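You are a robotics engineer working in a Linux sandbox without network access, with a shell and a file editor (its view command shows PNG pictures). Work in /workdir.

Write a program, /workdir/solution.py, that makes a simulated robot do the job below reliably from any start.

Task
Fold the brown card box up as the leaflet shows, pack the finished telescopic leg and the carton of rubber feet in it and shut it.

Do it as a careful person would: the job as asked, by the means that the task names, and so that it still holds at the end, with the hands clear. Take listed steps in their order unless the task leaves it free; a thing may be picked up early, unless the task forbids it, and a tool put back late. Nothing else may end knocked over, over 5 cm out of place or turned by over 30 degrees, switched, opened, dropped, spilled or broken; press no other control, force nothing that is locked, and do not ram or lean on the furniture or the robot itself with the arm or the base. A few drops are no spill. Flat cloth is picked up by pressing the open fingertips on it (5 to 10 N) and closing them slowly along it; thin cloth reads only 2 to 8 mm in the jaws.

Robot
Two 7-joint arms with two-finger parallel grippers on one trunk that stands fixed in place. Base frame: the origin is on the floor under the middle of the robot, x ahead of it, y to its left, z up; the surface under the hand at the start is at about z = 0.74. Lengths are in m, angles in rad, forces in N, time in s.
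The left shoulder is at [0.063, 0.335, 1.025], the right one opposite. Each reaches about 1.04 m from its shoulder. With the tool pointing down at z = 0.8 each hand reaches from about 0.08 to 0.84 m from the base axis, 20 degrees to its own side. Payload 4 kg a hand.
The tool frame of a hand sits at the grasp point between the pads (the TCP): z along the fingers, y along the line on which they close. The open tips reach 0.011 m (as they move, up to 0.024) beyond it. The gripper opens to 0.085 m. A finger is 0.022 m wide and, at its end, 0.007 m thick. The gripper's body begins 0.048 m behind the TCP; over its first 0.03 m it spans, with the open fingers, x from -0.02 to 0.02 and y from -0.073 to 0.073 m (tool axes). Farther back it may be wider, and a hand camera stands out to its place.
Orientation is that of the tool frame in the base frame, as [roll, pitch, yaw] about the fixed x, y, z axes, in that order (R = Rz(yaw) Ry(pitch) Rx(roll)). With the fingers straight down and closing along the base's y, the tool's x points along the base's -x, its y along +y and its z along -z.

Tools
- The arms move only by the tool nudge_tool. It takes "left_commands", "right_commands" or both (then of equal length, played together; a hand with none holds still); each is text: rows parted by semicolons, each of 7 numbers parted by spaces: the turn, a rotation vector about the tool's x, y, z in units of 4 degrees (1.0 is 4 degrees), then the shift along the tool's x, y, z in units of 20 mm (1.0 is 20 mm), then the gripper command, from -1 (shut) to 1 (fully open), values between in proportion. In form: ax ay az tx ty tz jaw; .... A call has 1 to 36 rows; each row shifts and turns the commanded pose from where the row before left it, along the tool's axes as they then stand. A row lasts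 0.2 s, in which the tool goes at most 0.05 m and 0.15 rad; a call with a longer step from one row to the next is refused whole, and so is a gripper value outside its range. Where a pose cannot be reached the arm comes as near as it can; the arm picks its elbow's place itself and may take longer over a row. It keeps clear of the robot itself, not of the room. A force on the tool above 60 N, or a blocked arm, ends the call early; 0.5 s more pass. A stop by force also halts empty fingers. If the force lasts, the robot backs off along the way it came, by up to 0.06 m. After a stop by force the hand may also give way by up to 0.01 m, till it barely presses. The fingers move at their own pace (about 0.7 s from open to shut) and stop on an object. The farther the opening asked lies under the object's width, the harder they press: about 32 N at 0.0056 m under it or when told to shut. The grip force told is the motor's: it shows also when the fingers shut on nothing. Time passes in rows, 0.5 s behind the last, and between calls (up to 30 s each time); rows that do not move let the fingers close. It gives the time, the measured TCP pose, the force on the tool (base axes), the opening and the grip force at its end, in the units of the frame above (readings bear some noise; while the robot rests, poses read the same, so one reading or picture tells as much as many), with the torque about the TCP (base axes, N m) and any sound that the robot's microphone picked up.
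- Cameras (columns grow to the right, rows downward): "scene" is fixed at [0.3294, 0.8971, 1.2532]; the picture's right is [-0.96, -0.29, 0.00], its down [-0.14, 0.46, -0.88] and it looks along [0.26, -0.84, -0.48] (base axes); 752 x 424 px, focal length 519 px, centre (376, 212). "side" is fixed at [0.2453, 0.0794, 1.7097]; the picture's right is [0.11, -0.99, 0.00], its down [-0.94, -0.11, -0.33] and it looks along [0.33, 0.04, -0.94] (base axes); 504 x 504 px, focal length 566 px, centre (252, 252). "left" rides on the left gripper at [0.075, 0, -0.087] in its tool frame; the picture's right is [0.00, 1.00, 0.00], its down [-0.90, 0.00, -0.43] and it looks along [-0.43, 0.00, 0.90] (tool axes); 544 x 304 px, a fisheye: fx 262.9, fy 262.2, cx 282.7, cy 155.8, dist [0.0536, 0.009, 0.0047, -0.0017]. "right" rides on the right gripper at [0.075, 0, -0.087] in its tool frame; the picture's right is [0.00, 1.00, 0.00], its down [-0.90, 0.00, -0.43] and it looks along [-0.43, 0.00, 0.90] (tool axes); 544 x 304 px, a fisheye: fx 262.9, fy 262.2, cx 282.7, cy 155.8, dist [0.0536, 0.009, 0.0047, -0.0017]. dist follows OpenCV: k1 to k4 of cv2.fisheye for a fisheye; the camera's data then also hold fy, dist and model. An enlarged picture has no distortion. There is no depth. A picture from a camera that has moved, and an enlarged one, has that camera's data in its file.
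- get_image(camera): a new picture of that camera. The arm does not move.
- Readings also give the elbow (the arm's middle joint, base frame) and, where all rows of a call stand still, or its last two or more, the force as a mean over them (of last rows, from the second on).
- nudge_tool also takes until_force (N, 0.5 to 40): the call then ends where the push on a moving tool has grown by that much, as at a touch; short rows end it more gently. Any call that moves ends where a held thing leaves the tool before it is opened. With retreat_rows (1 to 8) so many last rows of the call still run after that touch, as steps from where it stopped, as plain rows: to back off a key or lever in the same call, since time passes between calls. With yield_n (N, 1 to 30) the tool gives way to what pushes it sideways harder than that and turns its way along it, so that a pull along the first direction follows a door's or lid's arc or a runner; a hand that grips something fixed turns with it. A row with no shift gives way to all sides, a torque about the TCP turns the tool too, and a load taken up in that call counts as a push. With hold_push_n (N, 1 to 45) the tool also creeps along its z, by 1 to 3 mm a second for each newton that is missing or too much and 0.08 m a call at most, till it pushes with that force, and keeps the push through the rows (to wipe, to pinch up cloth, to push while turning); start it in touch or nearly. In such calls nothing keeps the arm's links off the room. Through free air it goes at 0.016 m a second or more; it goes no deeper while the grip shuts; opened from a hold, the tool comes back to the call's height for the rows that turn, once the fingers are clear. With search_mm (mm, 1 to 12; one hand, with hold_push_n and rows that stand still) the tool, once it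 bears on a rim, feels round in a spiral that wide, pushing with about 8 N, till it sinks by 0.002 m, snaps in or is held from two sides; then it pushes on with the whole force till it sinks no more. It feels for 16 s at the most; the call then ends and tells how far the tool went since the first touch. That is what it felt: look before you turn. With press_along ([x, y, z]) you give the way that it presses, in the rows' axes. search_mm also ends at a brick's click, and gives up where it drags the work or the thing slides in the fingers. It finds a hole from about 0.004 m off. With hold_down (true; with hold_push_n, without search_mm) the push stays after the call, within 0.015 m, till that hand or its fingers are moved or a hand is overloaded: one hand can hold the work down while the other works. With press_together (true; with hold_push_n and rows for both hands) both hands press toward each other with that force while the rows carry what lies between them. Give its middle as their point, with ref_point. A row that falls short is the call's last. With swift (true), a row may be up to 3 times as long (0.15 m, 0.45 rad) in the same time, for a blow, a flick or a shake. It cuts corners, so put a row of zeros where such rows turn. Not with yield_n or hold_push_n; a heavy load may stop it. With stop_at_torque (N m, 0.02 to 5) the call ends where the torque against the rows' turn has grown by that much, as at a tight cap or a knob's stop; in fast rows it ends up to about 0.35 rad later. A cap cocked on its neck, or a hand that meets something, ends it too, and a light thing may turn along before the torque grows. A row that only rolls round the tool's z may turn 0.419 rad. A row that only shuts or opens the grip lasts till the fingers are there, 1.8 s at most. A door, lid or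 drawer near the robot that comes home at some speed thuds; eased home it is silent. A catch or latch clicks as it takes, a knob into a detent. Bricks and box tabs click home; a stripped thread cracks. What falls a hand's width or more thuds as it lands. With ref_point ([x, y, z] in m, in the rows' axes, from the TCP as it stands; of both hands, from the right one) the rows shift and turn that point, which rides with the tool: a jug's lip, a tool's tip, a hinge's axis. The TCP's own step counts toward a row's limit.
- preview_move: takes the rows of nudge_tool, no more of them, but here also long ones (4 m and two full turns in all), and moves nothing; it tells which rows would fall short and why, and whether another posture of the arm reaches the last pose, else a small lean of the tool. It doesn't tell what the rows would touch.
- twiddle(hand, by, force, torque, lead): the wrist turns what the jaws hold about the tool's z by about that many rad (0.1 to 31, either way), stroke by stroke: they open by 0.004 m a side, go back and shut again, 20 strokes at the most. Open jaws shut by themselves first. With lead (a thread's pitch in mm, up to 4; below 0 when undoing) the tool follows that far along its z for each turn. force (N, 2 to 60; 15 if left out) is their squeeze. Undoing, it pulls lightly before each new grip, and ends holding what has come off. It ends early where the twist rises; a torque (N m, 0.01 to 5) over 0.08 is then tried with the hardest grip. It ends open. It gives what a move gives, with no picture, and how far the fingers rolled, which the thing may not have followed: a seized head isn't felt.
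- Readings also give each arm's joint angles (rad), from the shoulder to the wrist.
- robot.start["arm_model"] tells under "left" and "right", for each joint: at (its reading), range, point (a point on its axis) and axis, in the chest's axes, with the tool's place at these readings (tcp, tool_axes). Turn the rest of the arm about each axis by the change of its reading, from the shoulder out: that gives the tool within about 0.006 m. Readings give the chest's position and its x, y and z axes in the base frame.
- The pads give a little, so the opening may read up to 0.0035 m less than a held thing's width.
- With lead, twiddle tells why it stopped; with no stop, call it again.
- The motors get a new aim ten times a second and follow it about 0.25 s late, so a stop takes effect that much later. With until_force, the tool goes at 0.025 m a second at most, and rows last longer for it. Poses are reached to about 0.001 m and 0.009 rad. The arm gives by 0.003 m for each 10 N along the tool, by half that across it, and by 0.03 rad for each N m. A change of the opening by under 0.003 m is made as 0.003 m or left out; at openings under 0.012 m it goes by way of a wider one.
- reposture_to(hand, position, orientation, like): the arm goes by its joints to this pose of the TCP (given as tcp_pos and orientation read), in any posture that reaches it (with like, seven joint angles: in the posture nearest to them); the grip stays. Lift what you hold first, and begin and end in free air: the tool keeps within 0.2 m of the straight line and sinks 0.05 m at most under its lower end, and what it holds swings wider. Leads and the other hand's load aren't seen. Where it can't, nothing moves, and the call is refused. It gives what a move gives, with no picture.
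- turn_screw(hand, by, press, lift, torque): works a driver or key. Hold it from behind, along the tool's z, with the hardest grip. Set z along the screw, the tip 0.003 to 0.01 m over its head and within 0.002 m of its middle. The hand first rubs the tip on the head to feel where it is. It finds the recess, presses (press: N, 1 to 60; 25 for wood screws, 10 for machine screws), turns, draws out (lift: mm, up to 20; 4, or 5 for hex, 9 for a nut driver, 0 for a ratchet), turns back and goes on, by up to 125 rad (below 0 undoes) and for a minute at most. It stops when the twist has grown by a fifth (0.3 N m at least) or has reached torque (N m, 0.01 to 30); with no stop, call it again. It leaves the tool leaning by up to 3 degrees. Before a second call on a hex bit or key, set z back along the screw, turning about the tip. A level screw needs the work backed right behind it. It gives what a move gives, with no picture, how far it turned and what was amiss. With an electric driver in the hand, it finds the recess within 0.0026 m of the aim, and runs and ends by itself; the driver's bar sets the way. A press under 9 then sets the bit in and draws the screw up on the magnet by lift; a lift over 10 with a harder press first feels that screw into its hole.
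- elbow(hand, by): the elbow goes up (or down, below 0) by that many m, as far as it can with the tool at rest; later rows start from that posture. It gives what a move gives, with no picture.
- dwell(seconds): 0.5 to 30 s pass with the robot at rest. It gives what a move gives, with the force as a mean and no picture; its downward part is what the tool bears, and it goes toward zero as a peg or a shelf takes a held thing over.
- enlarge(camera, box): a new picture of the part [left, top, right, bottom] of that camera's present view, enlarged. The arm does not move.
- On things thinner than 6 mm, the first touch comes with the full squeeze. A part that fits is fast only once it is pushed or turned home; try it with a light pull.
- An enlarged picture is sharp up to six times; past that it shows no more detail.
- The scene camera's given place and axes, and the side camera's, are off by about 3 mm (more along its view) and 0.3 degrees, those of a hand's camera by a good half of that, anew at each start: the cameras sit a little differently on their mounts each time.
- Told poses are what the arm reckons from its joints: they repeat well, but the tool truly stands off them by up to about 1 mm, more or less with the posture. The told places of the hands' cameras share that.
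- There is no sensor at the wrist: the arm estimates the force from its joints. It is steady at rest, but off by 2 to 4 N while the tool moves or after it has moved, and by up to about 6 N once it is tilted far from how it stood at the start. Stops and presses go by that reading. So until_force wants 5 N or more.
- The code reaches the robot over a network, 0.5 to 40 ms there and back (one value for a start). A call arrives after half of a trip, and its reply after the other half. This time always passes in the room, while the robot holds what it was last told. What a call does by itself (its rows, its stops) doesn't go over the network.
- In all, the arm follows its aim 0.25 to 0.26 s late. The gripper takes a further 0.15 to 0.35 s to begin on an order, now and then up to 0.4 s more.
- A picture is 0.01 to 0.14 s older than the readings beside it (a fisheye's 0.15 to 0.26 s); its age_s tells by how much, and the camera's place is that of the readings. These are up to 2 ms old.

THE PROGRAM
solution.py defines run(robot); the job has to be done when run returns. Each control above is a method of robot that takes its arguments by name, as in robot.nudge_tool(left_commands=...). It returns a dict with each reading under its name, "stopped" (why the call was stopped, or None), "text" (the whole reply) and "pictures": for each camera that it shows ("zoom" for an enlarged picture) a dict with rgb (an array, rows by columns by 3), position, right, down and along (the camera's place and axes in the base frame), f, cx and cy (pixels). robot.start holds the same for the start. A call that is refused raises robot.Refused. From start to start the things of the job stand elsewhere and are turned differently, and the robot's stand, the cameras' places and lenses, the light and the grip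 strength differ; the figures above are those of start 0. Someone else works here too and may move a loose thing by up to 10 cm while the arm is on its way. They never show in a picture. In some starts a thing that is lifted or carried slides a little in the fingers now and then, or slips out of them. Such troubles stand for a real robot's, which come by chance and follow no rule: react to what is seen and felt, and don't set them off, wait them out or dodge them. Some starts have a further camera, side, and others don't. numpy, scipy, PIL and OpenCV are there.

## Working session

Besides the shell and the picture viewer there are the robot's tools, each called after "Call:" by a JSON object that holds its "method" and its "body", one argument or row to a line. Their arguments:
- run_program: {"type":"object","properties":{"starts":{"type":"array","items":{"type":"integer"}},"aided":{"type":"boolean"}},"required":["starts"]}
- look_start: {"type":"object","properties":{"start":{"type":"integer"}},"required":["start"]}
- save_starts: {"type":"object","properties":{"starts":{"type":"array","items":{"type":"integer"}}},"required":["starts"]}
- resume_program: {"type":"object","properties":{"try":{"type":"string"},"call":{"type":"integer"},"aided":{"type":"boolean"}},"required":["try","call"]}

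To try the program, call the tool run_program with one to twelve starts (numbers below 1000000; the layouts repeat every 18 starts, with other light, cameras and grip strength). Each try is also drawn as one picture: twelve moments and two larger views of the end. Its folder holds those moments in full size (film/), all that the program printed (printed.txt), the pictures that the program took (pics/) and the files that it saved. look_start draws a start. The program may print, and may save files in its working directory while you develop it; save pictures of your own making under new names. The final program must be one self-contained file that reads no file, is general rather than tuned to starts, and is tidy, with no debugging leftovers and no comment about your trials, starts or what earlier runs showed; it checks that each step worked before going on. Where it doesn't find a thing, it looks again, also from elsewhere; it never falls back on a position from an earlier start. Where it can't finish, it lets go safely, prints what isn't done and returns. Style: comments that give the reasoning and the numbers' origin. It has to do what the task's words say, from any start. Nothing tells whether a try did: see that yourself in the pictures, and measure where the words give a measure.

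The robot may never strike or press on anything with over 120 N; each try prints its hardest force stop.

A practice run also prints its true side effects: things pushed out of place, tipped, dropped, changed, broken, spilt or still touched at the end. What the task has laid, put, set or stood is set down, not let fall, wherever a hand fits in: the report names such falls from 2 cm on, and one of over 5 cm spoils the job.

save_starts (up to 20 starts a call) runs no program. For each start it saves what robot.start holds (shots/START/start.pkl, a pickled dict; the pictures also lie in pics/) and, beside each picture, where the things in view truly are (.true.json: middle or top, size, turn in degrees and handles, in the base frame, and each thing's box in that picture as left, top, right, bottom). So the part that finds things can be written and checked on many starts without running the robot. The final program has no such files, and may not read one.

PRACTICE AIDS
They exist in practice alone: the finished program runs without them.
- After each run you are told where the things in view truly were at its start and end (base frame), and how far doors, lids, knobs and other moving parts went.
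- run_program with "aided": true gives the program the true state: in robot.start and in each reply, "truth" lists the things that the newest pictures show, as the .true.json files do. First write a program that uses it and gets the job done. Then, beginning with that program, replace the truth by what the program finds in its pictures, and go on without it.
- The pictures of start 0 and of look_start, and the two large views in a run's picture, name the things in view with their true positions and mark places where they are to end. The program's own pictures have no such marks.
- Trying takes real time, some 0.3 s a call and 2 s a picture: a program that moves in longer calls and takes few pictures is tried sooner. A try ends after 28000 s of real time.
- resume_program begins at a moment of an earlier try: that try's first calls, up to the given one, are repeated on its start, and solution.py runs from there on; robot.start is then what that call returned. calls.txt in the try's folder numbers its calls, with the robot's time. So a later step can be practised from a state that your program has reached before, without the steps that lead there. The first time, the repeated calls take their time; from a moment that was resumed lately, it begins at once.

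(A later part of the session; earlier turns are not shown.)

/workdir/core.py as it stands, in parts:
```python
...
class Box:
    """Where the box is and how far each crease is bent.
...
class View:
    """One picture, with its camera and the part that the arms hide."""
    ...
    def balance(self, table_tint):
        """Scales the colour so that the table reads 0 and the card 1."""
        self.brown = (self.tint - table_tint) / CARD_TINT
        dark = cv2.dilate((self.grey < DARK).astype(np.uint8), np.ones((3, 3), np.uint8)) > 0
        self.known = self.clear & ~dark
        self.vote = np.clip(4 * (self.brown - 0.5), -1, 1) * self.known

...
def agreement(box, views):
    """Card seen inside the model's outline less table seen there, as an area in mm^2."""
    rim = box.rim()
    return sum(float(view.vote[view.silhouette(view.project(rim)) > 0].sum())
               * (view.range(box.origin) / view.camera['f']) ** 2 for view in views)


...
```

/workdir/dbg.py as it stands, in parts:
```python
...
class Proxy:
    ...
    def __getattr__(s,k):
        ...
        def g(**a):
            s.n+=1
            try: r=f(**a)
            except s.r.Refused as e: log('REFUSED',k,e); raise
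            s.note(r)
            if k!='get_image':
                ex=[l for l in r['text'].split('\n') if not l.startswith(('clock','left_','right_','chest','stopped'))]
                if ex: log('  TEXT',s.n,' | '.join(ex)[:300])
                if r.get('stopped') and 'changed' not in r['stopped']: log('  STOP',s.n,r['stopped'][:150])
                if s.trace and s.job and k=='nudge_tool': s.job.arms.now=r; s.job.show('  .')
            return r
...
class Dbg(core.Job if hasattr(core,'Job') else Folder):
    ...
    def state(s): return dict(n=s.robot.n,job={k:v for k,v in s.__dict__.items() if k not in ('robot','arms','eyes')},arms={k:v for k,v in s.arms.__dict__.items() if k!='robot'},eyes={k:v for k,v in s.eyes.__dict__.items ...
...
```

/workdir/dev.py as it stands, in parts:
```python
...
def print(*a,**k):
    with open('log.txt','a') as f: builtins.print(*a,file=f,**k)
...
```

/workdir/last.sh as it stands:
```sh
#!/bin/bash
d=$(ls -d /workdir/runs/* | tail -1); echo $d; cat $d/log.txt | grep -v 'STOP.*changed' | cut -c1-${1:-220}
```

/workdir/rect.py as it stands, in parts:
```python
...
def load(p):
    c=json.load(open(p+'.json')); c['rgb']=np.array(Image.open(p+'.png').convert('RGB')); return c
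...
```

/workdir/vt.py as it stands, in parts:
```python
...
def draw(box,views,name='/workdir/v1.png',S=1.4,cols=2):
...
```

```bash
cd /workdir && sed -i "s/'chest','stopped'))\]/'chest','stopped','left joints','right joints'))]/" dbg.py && sed -i "s/grep -v 'STOP.\*changed'/grep -v 'joints allow'/" last.sh; ./last.sh 250 | tail -n +7; grep -c . runs/042_start8/calls.txt
```

```text
  loc 48 [471.9 177.2   4. ] err [-0.7 -0.3  0.1] hits 235 1.00 x1
  loc 56 [472.  177.6   4.1] err [-0.6  0.   0.2] hits 162 0.99 x1
  loc 80 [473.9 178.4   4.5] err [-0.2 -0.6  0.3] hits 314 0.90 x1 rs 55/86
PRINT right side up: not yet as it should be
  loc 93 [474.  178.2   4.5] err [-0.5 -0.7  0.1] hits 299 0.94 x1 rs 59/88
PRINT right side up: not yet as it should be
  loc 106 [474.2 178.3   4.5] err [-0.2 -0.6  0.1] hits 284 0.94 x1 rs 58/89
PRINT right side up: not yet as it should be
  loc 119 [474.3 178.4   4.5] err [-0.3 -0.6  0.1] hits 305 0.89 x1 rs 56/90
PRINT right side up: not yet as it should be
  loc 132 [474.5 178.5   4.5] err [-0.1 -0.5  0.1] hits 306 0.88 x1 rs 55/90
PRINT right side up: not yet as it should be
Traceback (most recent call last):
  File "/workdir/dbg.py", line 80, in go
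    j.do(*step); j.show('  done')
    ~~~~^^^^^^^
  File "/workdir/core.py", line 1254, in do
    self.persist(name, attempt, upright=station[2] != 0)
    ~~~~~~~~~~~~^^^^^^^^^^^^^^^^^^^^^^^^^^^^^^^^^^^^^^^^
  File "/workdir/core.py", line 928, in persist
    raise Failed(name)
core.Failed: right side up

crash 132 L(-0 46 6)F(-3 5 25)w0 R(1 -124 90)F(-1 -1 -1)w0 box 0 0 1 0 rbe=-22 rfe=-22 rs=90
132
```

```bash
cd /workdir && cat >> vt.py <<'E'
def loadloc(f):
    d=pickle.load(open(f,'rb')); V=[]
    for name,cam,mount,clear,tint in d['views']:
        v=View(name,cam,mount,[]); v.clear=np.unpackbits(clear)[:v.grey.size].reshape(v.grey.shape)>0; v.balance(tint); V.append(v)
    b=Box(); b.state[:]=d['before']; a=Box(); a.state[:]=d['after']
    return d,V,b,a
if __name__=='__main__':
    d,V,b,a=loadloc(sys.argv[1]); draw(b if 'b' in sys.argv[2:] else a,V,S=1.15,cols=2)
E
python3 vt.py runs/042_start8/loc080.pkl b; wc -l core.py src/*; python3 - <<'E'
import sys; sys.path.insert(0,'/workdir')
from vt import *
d,V,b,a=loadloc('/workdir/runs/042_start8/loc080.pkl')
for x in (30,40,50,60,70,80,86,95):
    b['right side']=x; print(x,[round(agreement(b,[v])) for v in V])
E
```

```text
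  1254 core.py
   192 src/p1_model.py
   285 src/p2_vision.py
   200 src/p3_motion.py
   577 src/p4_job.py
  2508 total
30 [55896, 22203, 44583]
40 [55896, 25569, 44900]
50 [55896, 29600, 45127]
60 [55896, 33206, 45218]
70 [55896, 33129, 45239]
80 [55896, 33090, 45235]
86 [55896, 33063, 45203]
95 [55896, 33060, 45074]
```

View /workdir/v1.png

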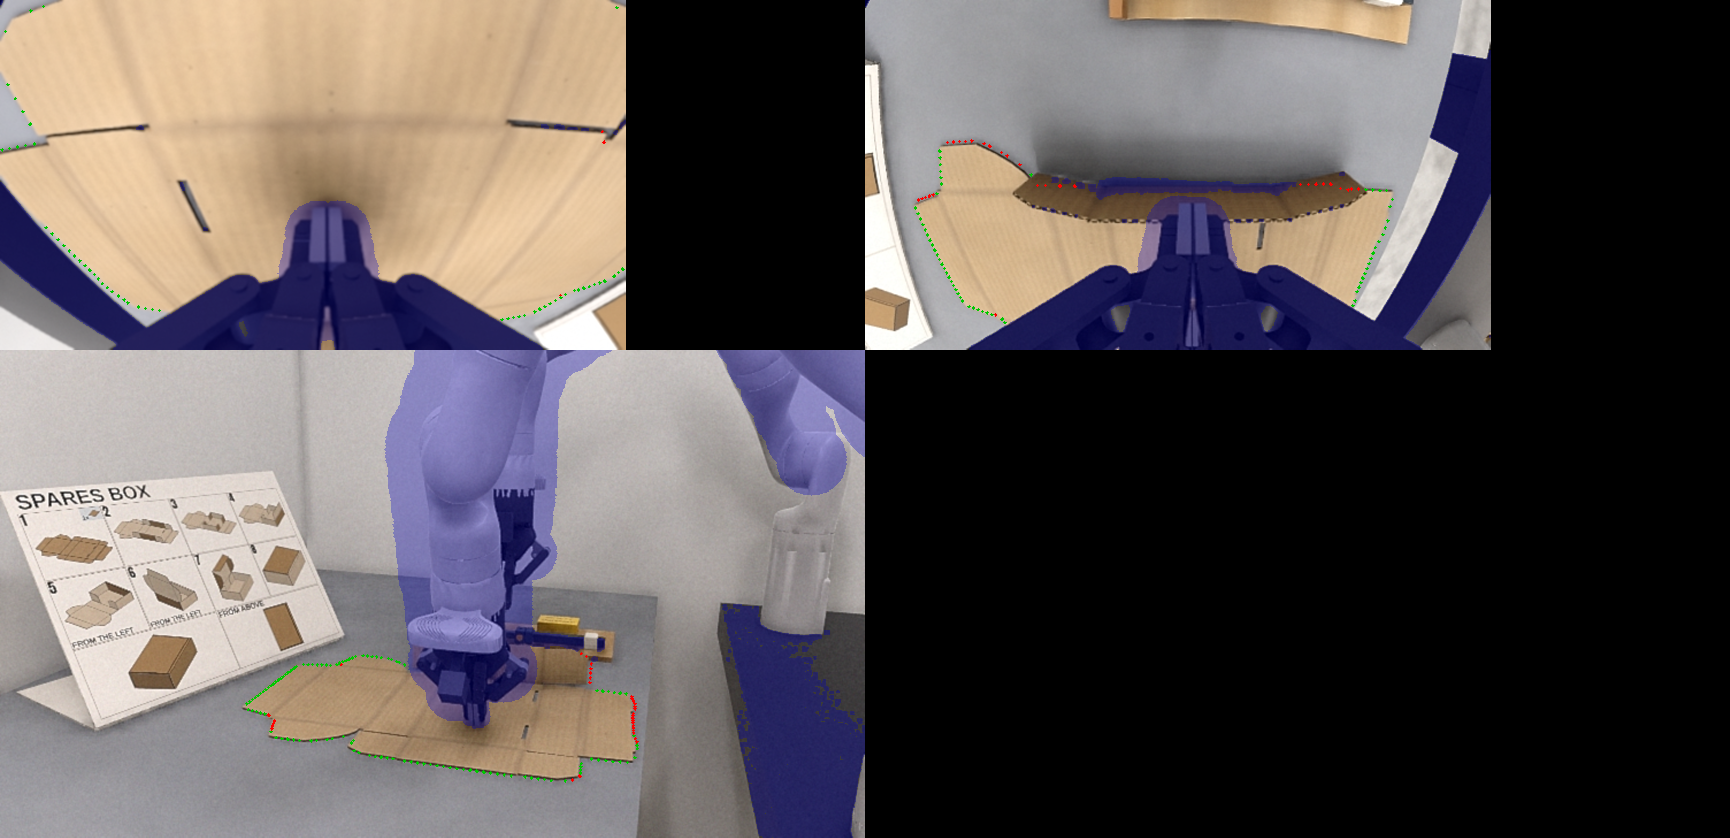

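```bash
cd /workdir && wc -l src/*.py && cat src/p1_model.py
```

```text
  192 src/p1_model.py
  285 src/p2_vision.py
  200 src/p3_motion.py
  577 src/p4_job.py
 1254 total
"""Fold the card box as the leaflet shows, pack the leg and the carton, and shut the lid.

Lengths are in mm and angles in degrees; metres and radians appear only where the robot is
called. The box frame has its origin on the table under the middle of the box's floor, u toward
the lid, v to the left and z up.

Card springs back: a crease that is held for 5 s keeps about 0.635 * (its angle - 9.5 degrees).
So a panel that has to stand upright by itself is bent to about 145 degrees.
"""
import copy

import cv2
import numpy as np
from scipy.spatial.transform import Rotation

X, Y, Z = np.eye(3)
HANDS = ('left', 'right')
SIGN = {'left': 1, 'right': -1}
OTHER = {'left': 'right', 'right': 'left'}
TABLE = 740.0         # height of the table's top


class Failed(Exception):
    """A step did not work and could not be put right."""


class Disturbed(Exception):
    """Something is not where it was expected; the step has to be begun again."""


class Slipped(Disturbed):
    """The robot reports that a held thing has left the fingers."""


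def cos(angle):
    return np.cos(np.radians(angle))


def sin(angle):
    return np.sin(np.radians(angle))


def wrap(angle):
    return (angle + 180.0) % 360.0 - 180.0


def vec(*parts):
    return np.array(parts, float)


def unit(vector):
    return vector / np.linalg.norm(vector, axis=-1, keepdims=True).clip(1e-9)


def turn(axis, angle):
    """The matrix of a turn about a unit axis."""
    k = np.array([[0, -axis[2], axis[1]], [axis[2], 0, -axis[0]], [-axis[1], axis[0], 0]])
    return np.eye(3) + sin(angle) * k + (1 - cos(angle)) * k @ k


def slope(angle):
    """The direction in the u-z plane that rises by this angle from +u."""
    return vec(cos(angle), 0, sin(angle))


# --------------------------------------------------------------------------------------------
# The box as a tree of hinged panels. The sizes are measured on the flat blank, from above.
# --------------------------------------------------------------------------------------------

CARD = 3.0            # thickness; the creases turn about the card's middle plane
FLOOR_U = 66.5        # front and back creases
FLOOR_V = 96.5        # side creases
EAR_U = 63.5          # creases of the ears
WALL = 53.2           # front and back wall, crease to crease
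SIDE = 53.5           # side wall, crease to edge
TOP = 6.3             # the strip between the front wall and the inner wall
LID = 122.8           # lid, crease to crease
WING_V = 91.5         # creases of the lid's wings
TONGUE = 46.0         # wings and flap, crease to edge
BACK_CREASE = vec(FLOOR_U, 0, CARD / 2)


def _panels():
    """name -> (parent, a point of its crease, direction away from the crease, outline)."""
    def mirrored(*half):
        return [*half, *((u, -v) for u, v in reversed(half))]

    front, lid = -FLOOR_U - WALL, FLOOR_U + WALL
    inner, flap = front - TOP, lid + LID
    panels = {
        'floor': (None, (FLOOR_U, 0), -X, mirrored((FLOOR_U, FLOOR_V), (-FLOOR_U, FLOOR_V))),
        'front wall': ('floor', (-FLOOR_U, 0), -X, mirrored((-FLOOR_U, 98), (front, 98))),
        'wall top': ('front wall', (front, 0), -X, mirrored((front, 94), (inner, 94))),
        'inner wall': ('wall top', (inner, 0), -X, mirrored(
            (inner, 94), (-177.5, 91), (-177.5, 70), (-180.5, 69), (-180.5, 38), (-177.5, 37))),
        'back wall': (None, (FLOOR_U, 0), X, mirrored((FLOOR_U, 96), (lid, 96))),
        'lid': ('back wall', (lid, 0), X, mirrored((lid, 92), (flap, 92))),
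        'flap': ('lid', (flap, 0), X, mirrored((flap, 87.5), (flap + TONGUE, 76))),
    }
    wing = [(126, WING_V), (128, 101), (134, 111), (145, 120), (160, 129.5), (176, 137.5),
            (219.5, 137.5), (236.5, WING_V)]
    side = [(EAR_U, FLOOR_V), (EAR_U, 150), (-EAR_U, 150), (-EAR_U, FLOOR_V)]
    ear = [(EAR_U, 99.5), (123.5, 99.5), (123.5, 138), (103, 148), (EAR_U, 148)]
    for hand, s in SIGN.items():
        panels[f'{hand} wing'] = ('lid', (0, s * WING_V), s * Y, [(u, s * v) for u, v in wing])
        panels[f'{hand} side'] = ('floor', (0, s * FLOOR_V), s * Y, [(u, s * v) for u, v in side])
        for end, e in (('front', -1), ('back', 1)):
            panels[f'{hand} {end} ear'] = (f'{hand} side', (e * EAR_U, 0), e * X,
                                           [(e * u, s * v) for u, v in ear])
    return panels


PANELS = _panels()
NAMES = list(PANELS)


class Samples:
    """Points of the flat blank: along every panel's edges, and spread over its face."""

    def __init__(self, edge_step=7.0, face_step=24.0):
        rim, self.edges, self.outlines, face = [], [], [], []
        for index, (_, _, _, outline) in enumerate(PANELS.values()):
            corners, first = np.array(outline, float), len(rim)
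            for a, b in zip(corners, np.roll(corners, -1, axis=0)):
                steps = max(2, round(np.linalg.norm(b - a) / edge_step))
                self.edges.append(slice(len(rim), len(rim) + steps + 1))
                rim += [(*(a + (b - a) * k / steps), index, 0 < k < steps)
                        for k in range(steps + 1)]
            self.outlines.append(slice(first, len(rim)))
            low, high = corners.min(0), corners.max(0)
            face += [(u, v, index)
                     for u in np.arange(low[0] + 10, high[0] - 4, face_step)
                     for v in np.arange(low[1] + 10, high[1] - 4, face_step)
                     if cv2.pointPolygonTest(corners.astype(np.float32), (u, v), True) > 4]
        rim, face = np.array(rim), np.array(face)
        self.rim = np.stack([np.c_[rim[:, :2], np.full(len(rim), z)] for z in (0, CARD)])
        self.rim_panel = rim[:, 2].astype(int)
        self.between_corners = np.flatnonzero(rim[:, 3])
        self.face = np.c_[face[:, :2], np.full(len(face), CARD / 2)]
        self.face_panel = face[:, 2].astype(int)


SAMPLES = Samples()


class Box:
    """Where the box is and how far each crease is bent.

    The floor and the back wall both count from the table, about the crease between them, so
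    the tray can be tipped while the lid lies flat.
    """

    def __init__(self):
        self.state = np.zeros(3 + len(NAMES))     # x, y, yaw and the creases

    def __getitem__(self, name):
        return self.state[3 + NAMES.index(name)]

    def __setitem__(self, name, angle):
        self.state[3 + NAMES.index(name)] = angle

    def at(self, *pose):
        """The same box at another x, y and yaw."""
        other = copy.deepcopy(self)
        other.state[:3] = pose
        return other

    @property
    def yaw(self):
        return self.state[2]

    @property
    def origin(self):
        return vec(*self.state[:2], TABLE)

    @property
    def axes(self):
        return turn(Z, self.yaw)

    def place(self, points, panels):
        """Carries points of the flat blank along with their panels, into the base frame."""
        turns, shifts = np.zeros((len(NAMES), 3, 3)), np.zeros((len(NAMES), 3))
        for index, (parent, crease, away, _) in enumerate(PANELS.values()):
            up = NAMES.index(parent) if parent else None
            axes, origin = (turns[up], shifts[up]) if parent else (self.axes, self.origin)
            bend = turn((away[1], -away[0], 0), self.state[3 + index])
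            pivot = vec(*crease, CARD / 2)
            turns[index], shifts[index] = axes @ bend, origin + axes @ (pivot - bend @ pivot)
        return np.einsum('nij,...nj->...ni', turns[panels], points) + shifts[panels]

    def rim(self):
        return self.place(SAMPLES.rim, SAMPLES.rim_panel)
```

```bash
cd /workdir && cat src/p2_vision.py
```

```text
# --------------------------------------------------------------------------------------------
# Seeing. The card is told from the table by its colour, and the box's model is fitted to the
# outline in several pictures at once.
# --------------------------------------------------------------------------------------------

CARD_TINT = 0.21      # (R - B) / (R + B) of the card, less that of the table beside it
DARK = 55             # grey level under which colour is mostly noise (grippers, leg, print)
MOUNT_ERROR = {'left': (0.2, 2.0), 'right': (0.2, 2.0), 'scene': (0.35, 4.0), 'side': (0.35, 4.0)}
POSTURE_ERROR = (0.06, 0.4)     # what is left after calibration: degrees, mm


class View:
    """One picture, with its camera and the part that the arms hide."""

    def __init__(self, name, picture, mount, spheres):
        self.name, self.camera, self.mount = name, picture, mount
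        self.position = 1000 * vec(*picture['position'])
        self.axes = np.array([picture['right'], picture['down'], picture['along']], float)
        self.rgb = cv2.GaussianBlur(np.asarray(picture['rgb'], np.float32), (0, 0), 0.7)
        red, blue = self.rgb[..., 0], self.rgb[..., 2]
        self.tint = (red - blue) / (red + blue + 10)
        self.grey = self.rgb.mean(axis=2)
        hidden = np.zeros(self.grey.shape, np.uint8)
        for centre, radius in spheres:
            if (centre - self.position) @ self.axes[2] > radius / 2:
                size = picture['f'] * 1.1 * np.arcsin(min(1, radius / self.range(centre)))
                cv2.circle(hidden, tuple(int(q) for q in self.project(centre)), int(size), 1, -1)
        self.clear = hidden == 0
        self.brown = self.known = self.vote = None

    def range(self, points):
        return np.linalg.norm(points - self.position, axis=-1)

    def project(self, points, mount=None):
        """Pixel indices of points; `mount` is the camera's error: a turn and a shift."""
        mount, c = self.mount if mount is None else mount, self.camera
        p = (points - self.position) @ self.axes.T
        p = p + np.cross(np.radians(mount[:3]), p) + mount[3:]
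        off = np.hypot(p[..., 0], p[..., 1]).clip(1e-9)
        if c.get('model') == 'fisheye':
            angle = np.arctan2(off, p[..., 2]).clip(0, 1.7)
            reach = angle * np.polyval([*c['dist'][::-1], 1], angle ** 2)
        else:
            reach = np.tan(np.arctan2(off, p[..., 2]).clip(0, 1.4))
        return (p[..., :2] * (reach / off)[..., None] * (c['f'], c.get('fy') or c['f'])
                + (c['cx'] - 0.5, c['cy'] - 0.5))

    def read(self, image, pixels):
        """The image's values at these pixels; 0 outside the picture."""
        flat = pixels.reshape(-1, 2).astype(np.float32)
        width = 1024    # cv2.remap takes maps of under 32768 rows only
        grid = np.resize(flat, (-(-len(flat) // width) or 1, width, 2))
        values = cv2.remap(image.astype(np.float32), grid, None, cv2.INTER_LINEAR)
        return values.reshape(-1)[:len(flat)].reshape(pixels.shape[:-1])

    def table_tint(self):
        """The table is the least brown of the large surfaces within the arms' reach."""
        x, y = np.meshgrid(np.arange(300, 750, 8), np.arange(-400, 600, 8))
        pixels = self.project(np.stack([x, y, np.full(x.shape, TABLE)], axis=-1))
        tints = self.read(self.tint, pixels)[self.read(self.clear & (self.grey > 70), pixels) > 0.9]
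        if len(tints) < 100:
            tints = self.tint[self.grey > 70]
        return float(np.median(tints[tints < np.percentile(tints, 10) + CARD_TINT / 2]))

    def balance(self, table_tint):
        """Scales the colour so that the table reads 0 and the card 1."""
        self.brown = (self.tint - table_tint) / CARD_TINT
        dark = cv2.dilate((self.grey < DARK).astype(np.uint8), np.ones((3, 3), np.uint8)) > 0
        self.known = self.clear & ~dark
        self.vote = np.clip(4 * (self.brown - 0.5), -1, 1) * self.known

    def silhouette(self, pixels):
        """Draws the box from the pixels of its rim: both faces and the cut edges between."""
        mask = np.zeros(self.grey.shape, np.uint8)
        under, over = np.round(pixels * 8).astype(np.int32)
        shapes = [face[outline] for outline in SAMPLES.outlines for face in (under, over)]
        shapes += [np.vstack([under[edge], over[edge][::-1]]) for edge in SAMPLES.edges]
        for shape in shapes:
            cv2.fillPoly(mask, [shape], 1, shift=3)
        return mask

    def outline(self, rim):
        """Those rim points that lie on the box's outline: face, index and outward normal."""
        pixels = self.project(rim)
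        mask = self.silhouette(pixels)
        index = SAMPLES.between_corners
        along = unit((pixels[:, index + 1] - pixels[:, index - 1]).mean(axis=0))
        normal = np.concatenate([along[:, ::-1] * (1, -1), along[:, ::-1] * (-1, 1)])
        index = np.tile(index, 2)
        face = (((pixels[1, index] - pixels[0, index]) * normal).sum(axis=1) > 0).astype(int)
        here = pixels[face, index]
        keep = np.ones(len(index), bool)
        for step in (2.0, 4.0):
            keep &= self.read(mask, here + step * normal) < 0.5
        for step in (-2.0, 0.0, 3.0):
            keep &= self.read(self.known, here + step * normal) > 0.9
        return face[keep], index[keep], normal[keep]

    def find_edges(self, pixels, normals, reach):
        """How far along each normal the nearest step from card to table lies; nan for none."""
        steps = reach[:, None] * np.linspace(-1, 1, 41)
        line = pixels[:, None] + steps[..., None] * normals[:, None]
        brown = self.read(self.brown, line) - 0.5
        good = (brown[:, :-1] > 0) & (brown[:, 1:] <= 0)
        good &= self.read(self.vote, line - 2.0 * normals[:, None])[:, :-1] > 0.3
        good &= self.read(self.vote, line + 2.0 * normals[:, None])[:, 1:] < -0.3
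        share = brown[:, :-1] / np.where(good, brown[:, :-1] - brown[:, 1:], 1)
        places = np.where(good, steps[:, :-1] + share * np.diff(steps), np.inf)
        nearest = places[np.arange(len(places)), np.abs(places).argmin(axis=1)]
        return np.where(np.isfinite(nearest), nearest, np.nan)


def fit(box, views, loose=(), reaches=(14, 8, 5, 3, 3), calibrate=False):
    """Moves the box's model onto its outline in the views (Gauss-Newton with priors).

    The creases named in `loose` may change freely, the others by a few degrees. Returns, for
    each rim point on the outline, its panel and whether an edge was found within 2 mm of it.
    """
    cameras = sorted({view.name for view in views})
    size = len(box.state)
    start = np.concatenate([box.state] + [next(v.mount for v in views if v.name == name)
                                          for name in cameras])
    spread = [50, 50, 20] + [12 if name in loose else 0.5 if abs(box[name]) < 1 else 2
                             for name in NAMES]
    for name in cameras:
        spread += list(np.repeat(MOUNT_ERROR[name] if calibrate else POSTURE_ERROR, 3))
    prior = 1 / np.square(spread)
    guess, tiny = start.copy(), 0.05
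    for reach in reaches:
        rim, nudged = box.rim(), []
        for k in range(size):
            box.state[k] += tiny
            nudged.append(box.rim())
            box.state[k] -= tiny
        nudged = np.array(nudged)
        normal_matrix, pull, panels, hits = np.diag(prior), prior * (start - guess), [], []
        for view in views:
            at = size + 6 * cameras.index(view.name)
            mount = guess[at:at + 6]
            seen = copy.copy(view)
            seen.mount = mount
            face, index, normals = seen.outline(rim)
            if len(index) == 0:
                continue
            points = rim[face, index]
            pixels, scale = seen.project(points), view.camera['f'] / view.range(points)
            miss = view.find_edges(pixels, normals, np.maximum(reach * scale, 3.0))
            slopes = np.zeros((len(index), len(guess)))
            slopes[:, :size] = ((seen.project(nudged[:, face, index]) - pixels) * normals).sum(2).T
            for k in range(6):
                moved = view.project(points, mount + tiny * np.eye(6)[k])
                slopes[:, at + k] = ((moved - pixels) * normals).sum(axis=1)
            slopes /= tiny
            # Neighbouring points share their errors, so each counts as 1 px and 1 mm of noise.
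            noise = np.hypot(1.0, scale)
            found, miss = np.isfinite(miss), np.nan_to_num(miss)
            weight = found / (noise ** 2 + (miss * 3 / reach * 1.5) ** 2)
            normal_matrix += slopes.T @ (slopes * weight[:, None])
            pull += slopes.T @ (weight * miss)
            panels.append(SAMPLES.rim_panel[index])
            hits.append(found & (np.abs(miss) < np.maximum(2 * scale, 1.5)))
        guess += np.linalg.solve(normal_matrix, pull)
        box.state[:] = guess[:size]
    if calibrate:
        for view in views:
            at = size + 6 * cameras.index(view.name)
            view.mount[:] = guess[at:at + 6]
    return np.concatenate(panels or [[]]), np.concatenate(hits or [[]])


def sound(hits, share=0.6):
    """Whether a fit found its edges: a wrong pose finds under half of them."""
    return len(hits) >= 40 and hits.mean() >= share


def agreement(box, views):
    """Card seen inside the model's outline less table seen there, as an area in mm^2."""
    rim = box.rim()
    return sum(float(view.vote[view.silhouette(view.project(rim)) > 0].sum())
               * (view.range(box.origin) / view.camera['f']) ** 2 for view in views)


def search(box, views, centre, span, yaws):
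    """The box's best pose on a grid round `centre`, refined from the likeliest few."""
    flat = box.at(0, 0, 0)
    points = flat.place(SAMPLES.face, SAMPLES.face_panel)
    steps = np.arange(-span, span + 1, 16)
    shifts = np.array([(centre[0] + dx, centre[1] + dy, 0) for dx in steps for dy in steps])
    poses = []
    for yaw in yaws:
        placed = shifts[:, None] + points @ turn(Z, yaw).T
        score = sum(view.read(view.vote, view.project(placed)).sum(axis=1) for view in views)
        poses.append((score.max(), *shifts[score.argmax(), :2], yaw))
    tried = []
    for _, *pose in sorted(poses, reverse=True):
        if len(tried) < 4 and all(abs(wrap(pose[2] - other.yaw)) > 25 for _, other in tried):
            other = box.at(*pose)
            _, hits = fit(other, views, reaches=(25, 20, 14, 8, 4))
            tried.append((hits.sum() - 0.5 * len(hits), other))
    return max(tried, key=lambda result: result[0])[1]


def pick(box, views, options):
    """Sets the creases to the option that fits best; the present angles win a near tie."""
    def score(option):
        for name, angle in option.items():
            box[name] = angle
        return agreement(box, views)

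    expected = {name: box[name] for option in options for name in option}
    scores = [score(expected) + 400] + [score({**expected, **option}) for option in options]
    score({**expected, **[expected, *options][int(np.argmax(scores))]})


def table_grid(xs, ys):
    return np.stack([*np.meshgrid(xs, ys, indexing='ij'), np.full((len(xs), len(ys)), TABLE)], -1)


def leaflet_foot(views):
    """The leaflet's foot as a line x = a + b * y, given as (b, a); None if it is not seen.

    The foot is a straight step from grey to white that lies in the table's plane, so all views
    agree on it. Paper is a third brighter than the table, or more.
    """
    xs, ys, lag = np.arange(560, 1000, 2.0), np.arange(60, 361, 10.0), 4
    steps, seen = np.zeros((2, len(xs), len(ys)))
    for view in views:
        pixels = view.project(table_grid(xs, ys))
        light = np.log(view.read(view.rgb[..., 0], pixels) + 1)
        plain = view.read(view.vote, pixels) < -0.3
        both = np.roll(plain, -lag, axis=0) & np.roll(plain, lag, axis=0)
        both[:lag] = both[-lag:] = False
        steps += both * np.clip((np.roll(light, -lag, 0) - np.roll(light, lag, 0)) / 0.3, -1, 1)
        seen += both
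    lines = []
    for skew in np.tan(np.radians(np.arange(-24, 25, 2))):
        rows = np.arange(len(xs))[:, None] + np.round(skew * (ys - ys.mean()) / 2).astype(int)
        inside, columns = (rows >= 0) & (rows < len(xs)), np.arange(len(ys))
        total, count = ((sums[rows.clip(0, len(xs) - 1), columns] * inside).sum(axis=1)
                        for sums in (steps, seen))
        lines += [(score, skew, x - skew * ys.mean())
                  for score, x in zip(total / np.maximum(count, 30), xs)]
    lines = np.array(lines)
    best = lines[:, 0].max()
    return lines[lines[:, 0] > 0.95 * best, 1:].mean(axis=0) if best > 0.4 else None


def board_side(box, views):
    """The greatest y of the board: wood to the right of the blank where no view sees table."""
    xs, ys = np.arange(150, 750, 3.0), np.arange(-400, box.origin[1], 3.0)
    wood, bare = np.zeros((2, len(xs), len(ys)), bool)
    for view in views:
        pixels = view.project(table_grid(xs, ys))
        blank = cv2.dilate(view.silhouette(view.project(box.rim())), np.ones((7, 7), np.uint8))
        wood |= view.read((view.vote > 0.5) & (blank == 0), pixels) > 0.5
        bare |= view.read((view.vote < -0.5) & (view.grey < 235), pixels) > 0.9
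    patches = cv2.morphologyEx((wood & ~bare).astype(np.uint8), cv2.MORPH_OPEN, np.ones((4, 4)))
    _, _, stats, _ = cv2.connectedComponentsWithStats(patches)
    # Anything of 30 x 30 mm or more counts; the leg may cut the board's patch in two.
    ends = [ys[left + width - 1] for left, _, width, _, area in stats[1:] if area > 100]
    return float(max(ends)) if ends else None


class Eyes:
    """Takes pictures, and keeps each camera's mounting error and colour cast."""

    def __init__(self, robot, arms):
        self.robot, self.arms = robot, arms
        self.fixed = [name for name in ('scene', 'side') if name in robot.start['pictures']]
        self.mounts = {name: np.zeros(6) for name in MOUNT_ERROR}
        self.tints = {}

    def view(self, name, picture):
        view = View(name, picture, self.mounts[name], self.arms.spheres(name))
        if name not in self.tints:
            self.tints[name] = view.table_tint()
        view.balance(self.tints[name])
        return view

    def look(self, *names):
        self.arms.settle()
        return [self.view(name, self.robot.get_image(camera=name)['pictures'][name])
                for name in names]
```

```bash
cd /workdir && cat src/p3_motion.py
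```

```text
# --------------------------------------------------------------------------------------------
# Moving. A pose is that of the point midway between the fingertips, which is what touches.
# --------------------------------------------------------------------------------------------

OPEN = 85.0           # the gripper's full opening
PAD = 11.0            # half the width of a finger
ROW = 0.2             # seconds
MAX_ROWS = 36


def tip_reach(gap):
    """How far the tips stand beyond the TCP: the fingers swing on an arc as they open."""
    return np.interp(gap, [0, 20, 40, 60, 85], [24, 23.8, 22, 18.6, 11])


def hand_axes(camera, lean=0.0, toward=None):
    """Fingers down, the camera on the side `camera`, the wrist leaning `toward` (or that way)."""
    toward = camera if toward is None else toward
    return turn(np.cross(Z, toward), lean) @ np.stack([camera, np.cross(camera, Z), -Z], axis=1)


class Pose:
    def __init__(self, tip, axes, gap=0.0):
        self.tip, self.axes, self.gap = np.array(tip, float), axes, gap

    @property
    def tcp(self):
        return self.tip - self.axes[:, 2] * tip_reach(self.gap)

    def shifted(self, by):
        return Pose(self.tip + by, self.axes, self.gap)

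    def at_height(self, height):
        return Pose((*self.tip[:2], TABLE + height), self.axes, self.gap)

    def opened(self, gap):
        """Another opening, with the TCP where it is."""
        return Pose(self.tcp + self.axes[:, 2] * tip_reach(gap), self.axes, gap)


class Arms:
    """Turns poses into rows. Rows are relative, so the commanded poses are tracked here."""

    def __init__(self, robot):
        self.robot, self.now = robot, robot.start
        self.aim = {hand: self.measured(hand) for hand in HANDS}
        self.pressing = set()     # hands that keep up a push (hold_down)
        self.heard = ''

    def measured(self, hand):
        axes = Rotation.from_euler('xyz', self.now[f'{hand}_orientation']).as_matrix()
        gap = float(np.clip(self.width(hand), 0, OPEN))
        return Pose(1000 * vec(*self.now[f'{hand}_tcp_pos']) + axes[:, 2] * tip_reach(gap),
                    axes, gap)

    def width(self, hand):
        return 1000 * self.now[f'{hand}_gripper_width']

    def force(self, hand):
        return vec(*self.now[f'{hand}_contact_force'])

    def height(self, hand):
        return self.measured(hand).tip[2] - TABLE

    def sync(self, *hands):
        """Takes the measured poses as the commanded ones; the asked openings stay."""
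        for hand in hands:
            self.aim[hand] = self.measured(hand).opened(self.aim[hand].gap)

    def take(self, reply):
        self.now = reply
        self.heard += ''.join(line for line in reply['text'].split('\n') if 'heard' in line)

    def wait(self, seconds):
        self.take(self.robot.dwell(seconds=seconds))

    def settle(self):
        """A hand camera's picture is up to 0.26 s older than the pose that comes with it."""
        self.wait(0.5)

    def _rows(self, ways, speed, spin, still):
        """Rows for the hands, in step with each other, and the pose after each row."""
        last = {hand: self.aim[hand] for hand in ways}
        rows = {hand: [] for hand in ways}
        for targets in zip(*ways.values()):
            goals = dict(zip(ways, targets))
            turns = {hand: Rotation.from_matrix(last[hand].axes.T @ goal.axes).as_rotvec()
                     for hand, goal in goals.items()}
            count = max(max(np.linalg.norm(goal.tcp - last[hand].tcp) / speed,
                            np.degrees(np.linalg.norm(turns[hand])) / spin)
                        for hand, goal in goals.items())
            count = max(1, int(np.ceil(count / ROW - 1e-6)))
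            for hand, goal in goals.items():
                begin, shift = last[hand], (goal.tcp - last[hand].tcp) / count
                axes = begin.axes
                for k in range(1, count + 1):
                    # The rows' units: 4 degrees, 20 mm, and -1 to 1 from shut to open.
                    numbers = [*np.degrees(turns[hand]) / count / 4, *axes.T @ shift / 20,
                               2 * goal.gap / OPEN - 1]
                    axes = begin.axes @ Rotation.from_rotvec(turns[hand] * k / count).as_matrix()
                    tip = begin.tcp + k * shift + axes[:, 2] * tip_reach(goal.gap)
                    rows[hand].append((numbers, Pose(tip, axes, goal.gap)))
                last[hand] = goal
        for hand, goal in last.items():
            rows[hand] += [([0] * 6 + [2 * goal.gap / OPEN - 1], goal)] * still
        return rows

    def move_both(self, ways, speed=150.0, spin=35.0, still=0, **options):
        """Moves hands through lists of poses, at mm/s and degrees/s. True if force stopped it."""
        rows = self._rows(ways, speed, spin, still)
        self.pressing -= set(ways)
        for first in range(0, len(next(iter(rows.values()))), MAX_ROWS):
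            commands = {}
            for hand in ways:
                part = rows[hand][first:first + MAX_ROWS]
                commands[f'{hand}_commands'] = '; '.join(
                    ' '.join(f'{number:.4f}' for number in numbers) for numbers, _ in part)
                self.aim[hand] = part[-1][1]
            self.take(self.robot.nudge_tool(**commands, **options))
            stopped, short = self.now['stopped'], 'out of reach' in self.now['text']
            if stopped or short or 'hold_push_n' in options:
                self.sync(*HANDS)     # the robot, too, starts afresh from where the hands are
            if stopped and 'until_force' in options and 'changed' in stopped:
                return True
            if stopped and 'left the tool' in stopped:
                raise Slipped(stopped)
            if stopped or short:
                raise Disturbed(stopped or 'a pose is out of reach')
        return False

    def move(self, hand, *way, **options):
        return self.move_both({hand: way}, **options)

    def shift(self, hand, by, **options):
        return self.move(hand, self.aim[hand].shifted(by), **options)

    def set_gap(self, hand, gap):
        """The fingers take up to 0.75 s to start and 0.7 s to travel."""
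        self.move(hand, self.aim[hand].opened(gap), still=5)

    def feel(self, hand, by, force=6.0, speed=12.0):
        """Creeps along `by` until it touches; says whether it did."""
        return self.shift(hand, by, until_force=force, speed=speed)

    def press(self, hand, force):
        """Keeps pushing straight down until this hand is moved again."""
        self.move(hand, self.aim[hand], still=4, hold_push_n=force, hold_down=True,
                  press_along=[float(part) for part in self.aim[hand].axes.T @ -Z])
        self.pressing.add(hand)

    def rise(self, hand, height):
        """Straight up. A pressing hand's aim lies 0.6 mm/N under it, so it is read anew."""
        if hand in self.pressing:
            self.shift(hand, 32 * Z, speed=80)
            self.sync(hand)
        if self.aim[hand].tip[2] < TABLE + height - 1:
            self.move(hand, self.aim[hand].at_height(height))

    def reposture(self, hand, pose):
        """Goes to the pose with the elbow up, right over the line from shoulder to wrist.

        Joint 1 then points at the hand and joint 7 counts the camera's side from that line,
        which keeps it away from its stops.
        """
        shoulder, sense = self.shoulder(hand), np.sign(self.model(hand)['axis'][0][2])
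        bearing = np.arctan2(*(pose.tcp - shoulder)[1::-1])
        roll = np.radians(wrap(np.degrees(np.arctan2(*pose.axes[1::-1, 0]) - bearing)))
        self.take(self.robot.reposture_to(
            hand=hand, position=[float(part) for part in pose.tcp / 1000],
            orientation=[float(a) for a in Rotation.from_matrix(pose.axes).as_euler('xyz')],
            like=[float(sense * bearing), 0.5, 0.0, 1.5, 0.0, 1.2, float(sense * roll)]))
        self.sync(hand)

    def model(self, hand):
        return self.robot.start['arm_model'][hand]

    def shoulder(self, hand):
        return 1000 * (vec(*self.now['chest position'])
                       + vec(*self.model(hand)['point'][1]) @ np.array(self.now['chest axes']))

    def spheres(self, camera):
        """Balls that cover the arms and hands, to blank them out of a camera's pictures."""
        balls = []
        for hand in HANDS:
            pose = self.measured(hand)
            across, along, down = pose.axes.T
            for side in (-1, 1):
                finger = pose.tip + side * (pose.gap / 2 + 4) * along
                balls += [(finger - back * down, 13) for back in (6, 18, 30, 42)]
            if hand == camera:
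                continue
            wrist, elbow = pose.tcp - 310 * down, 1000 * vec(*self.now[f'{hand}_elbow'])
            balls += [(pose.tcp - 60 * down + side * 35 * along, 35) for side in (-1, 1)]
            balls += [(pose.tcp - 87 * down + 75 * across, 28)]
            for a, b in ((pose.tcp - 110 * down, wrist), (wrist, elbow),
                         (elbow, self.shoulder(hand))):
                balls += [(a + (b - a) * share, 62) for share in np.linspace(0, 1, 9)]
        return balls
```

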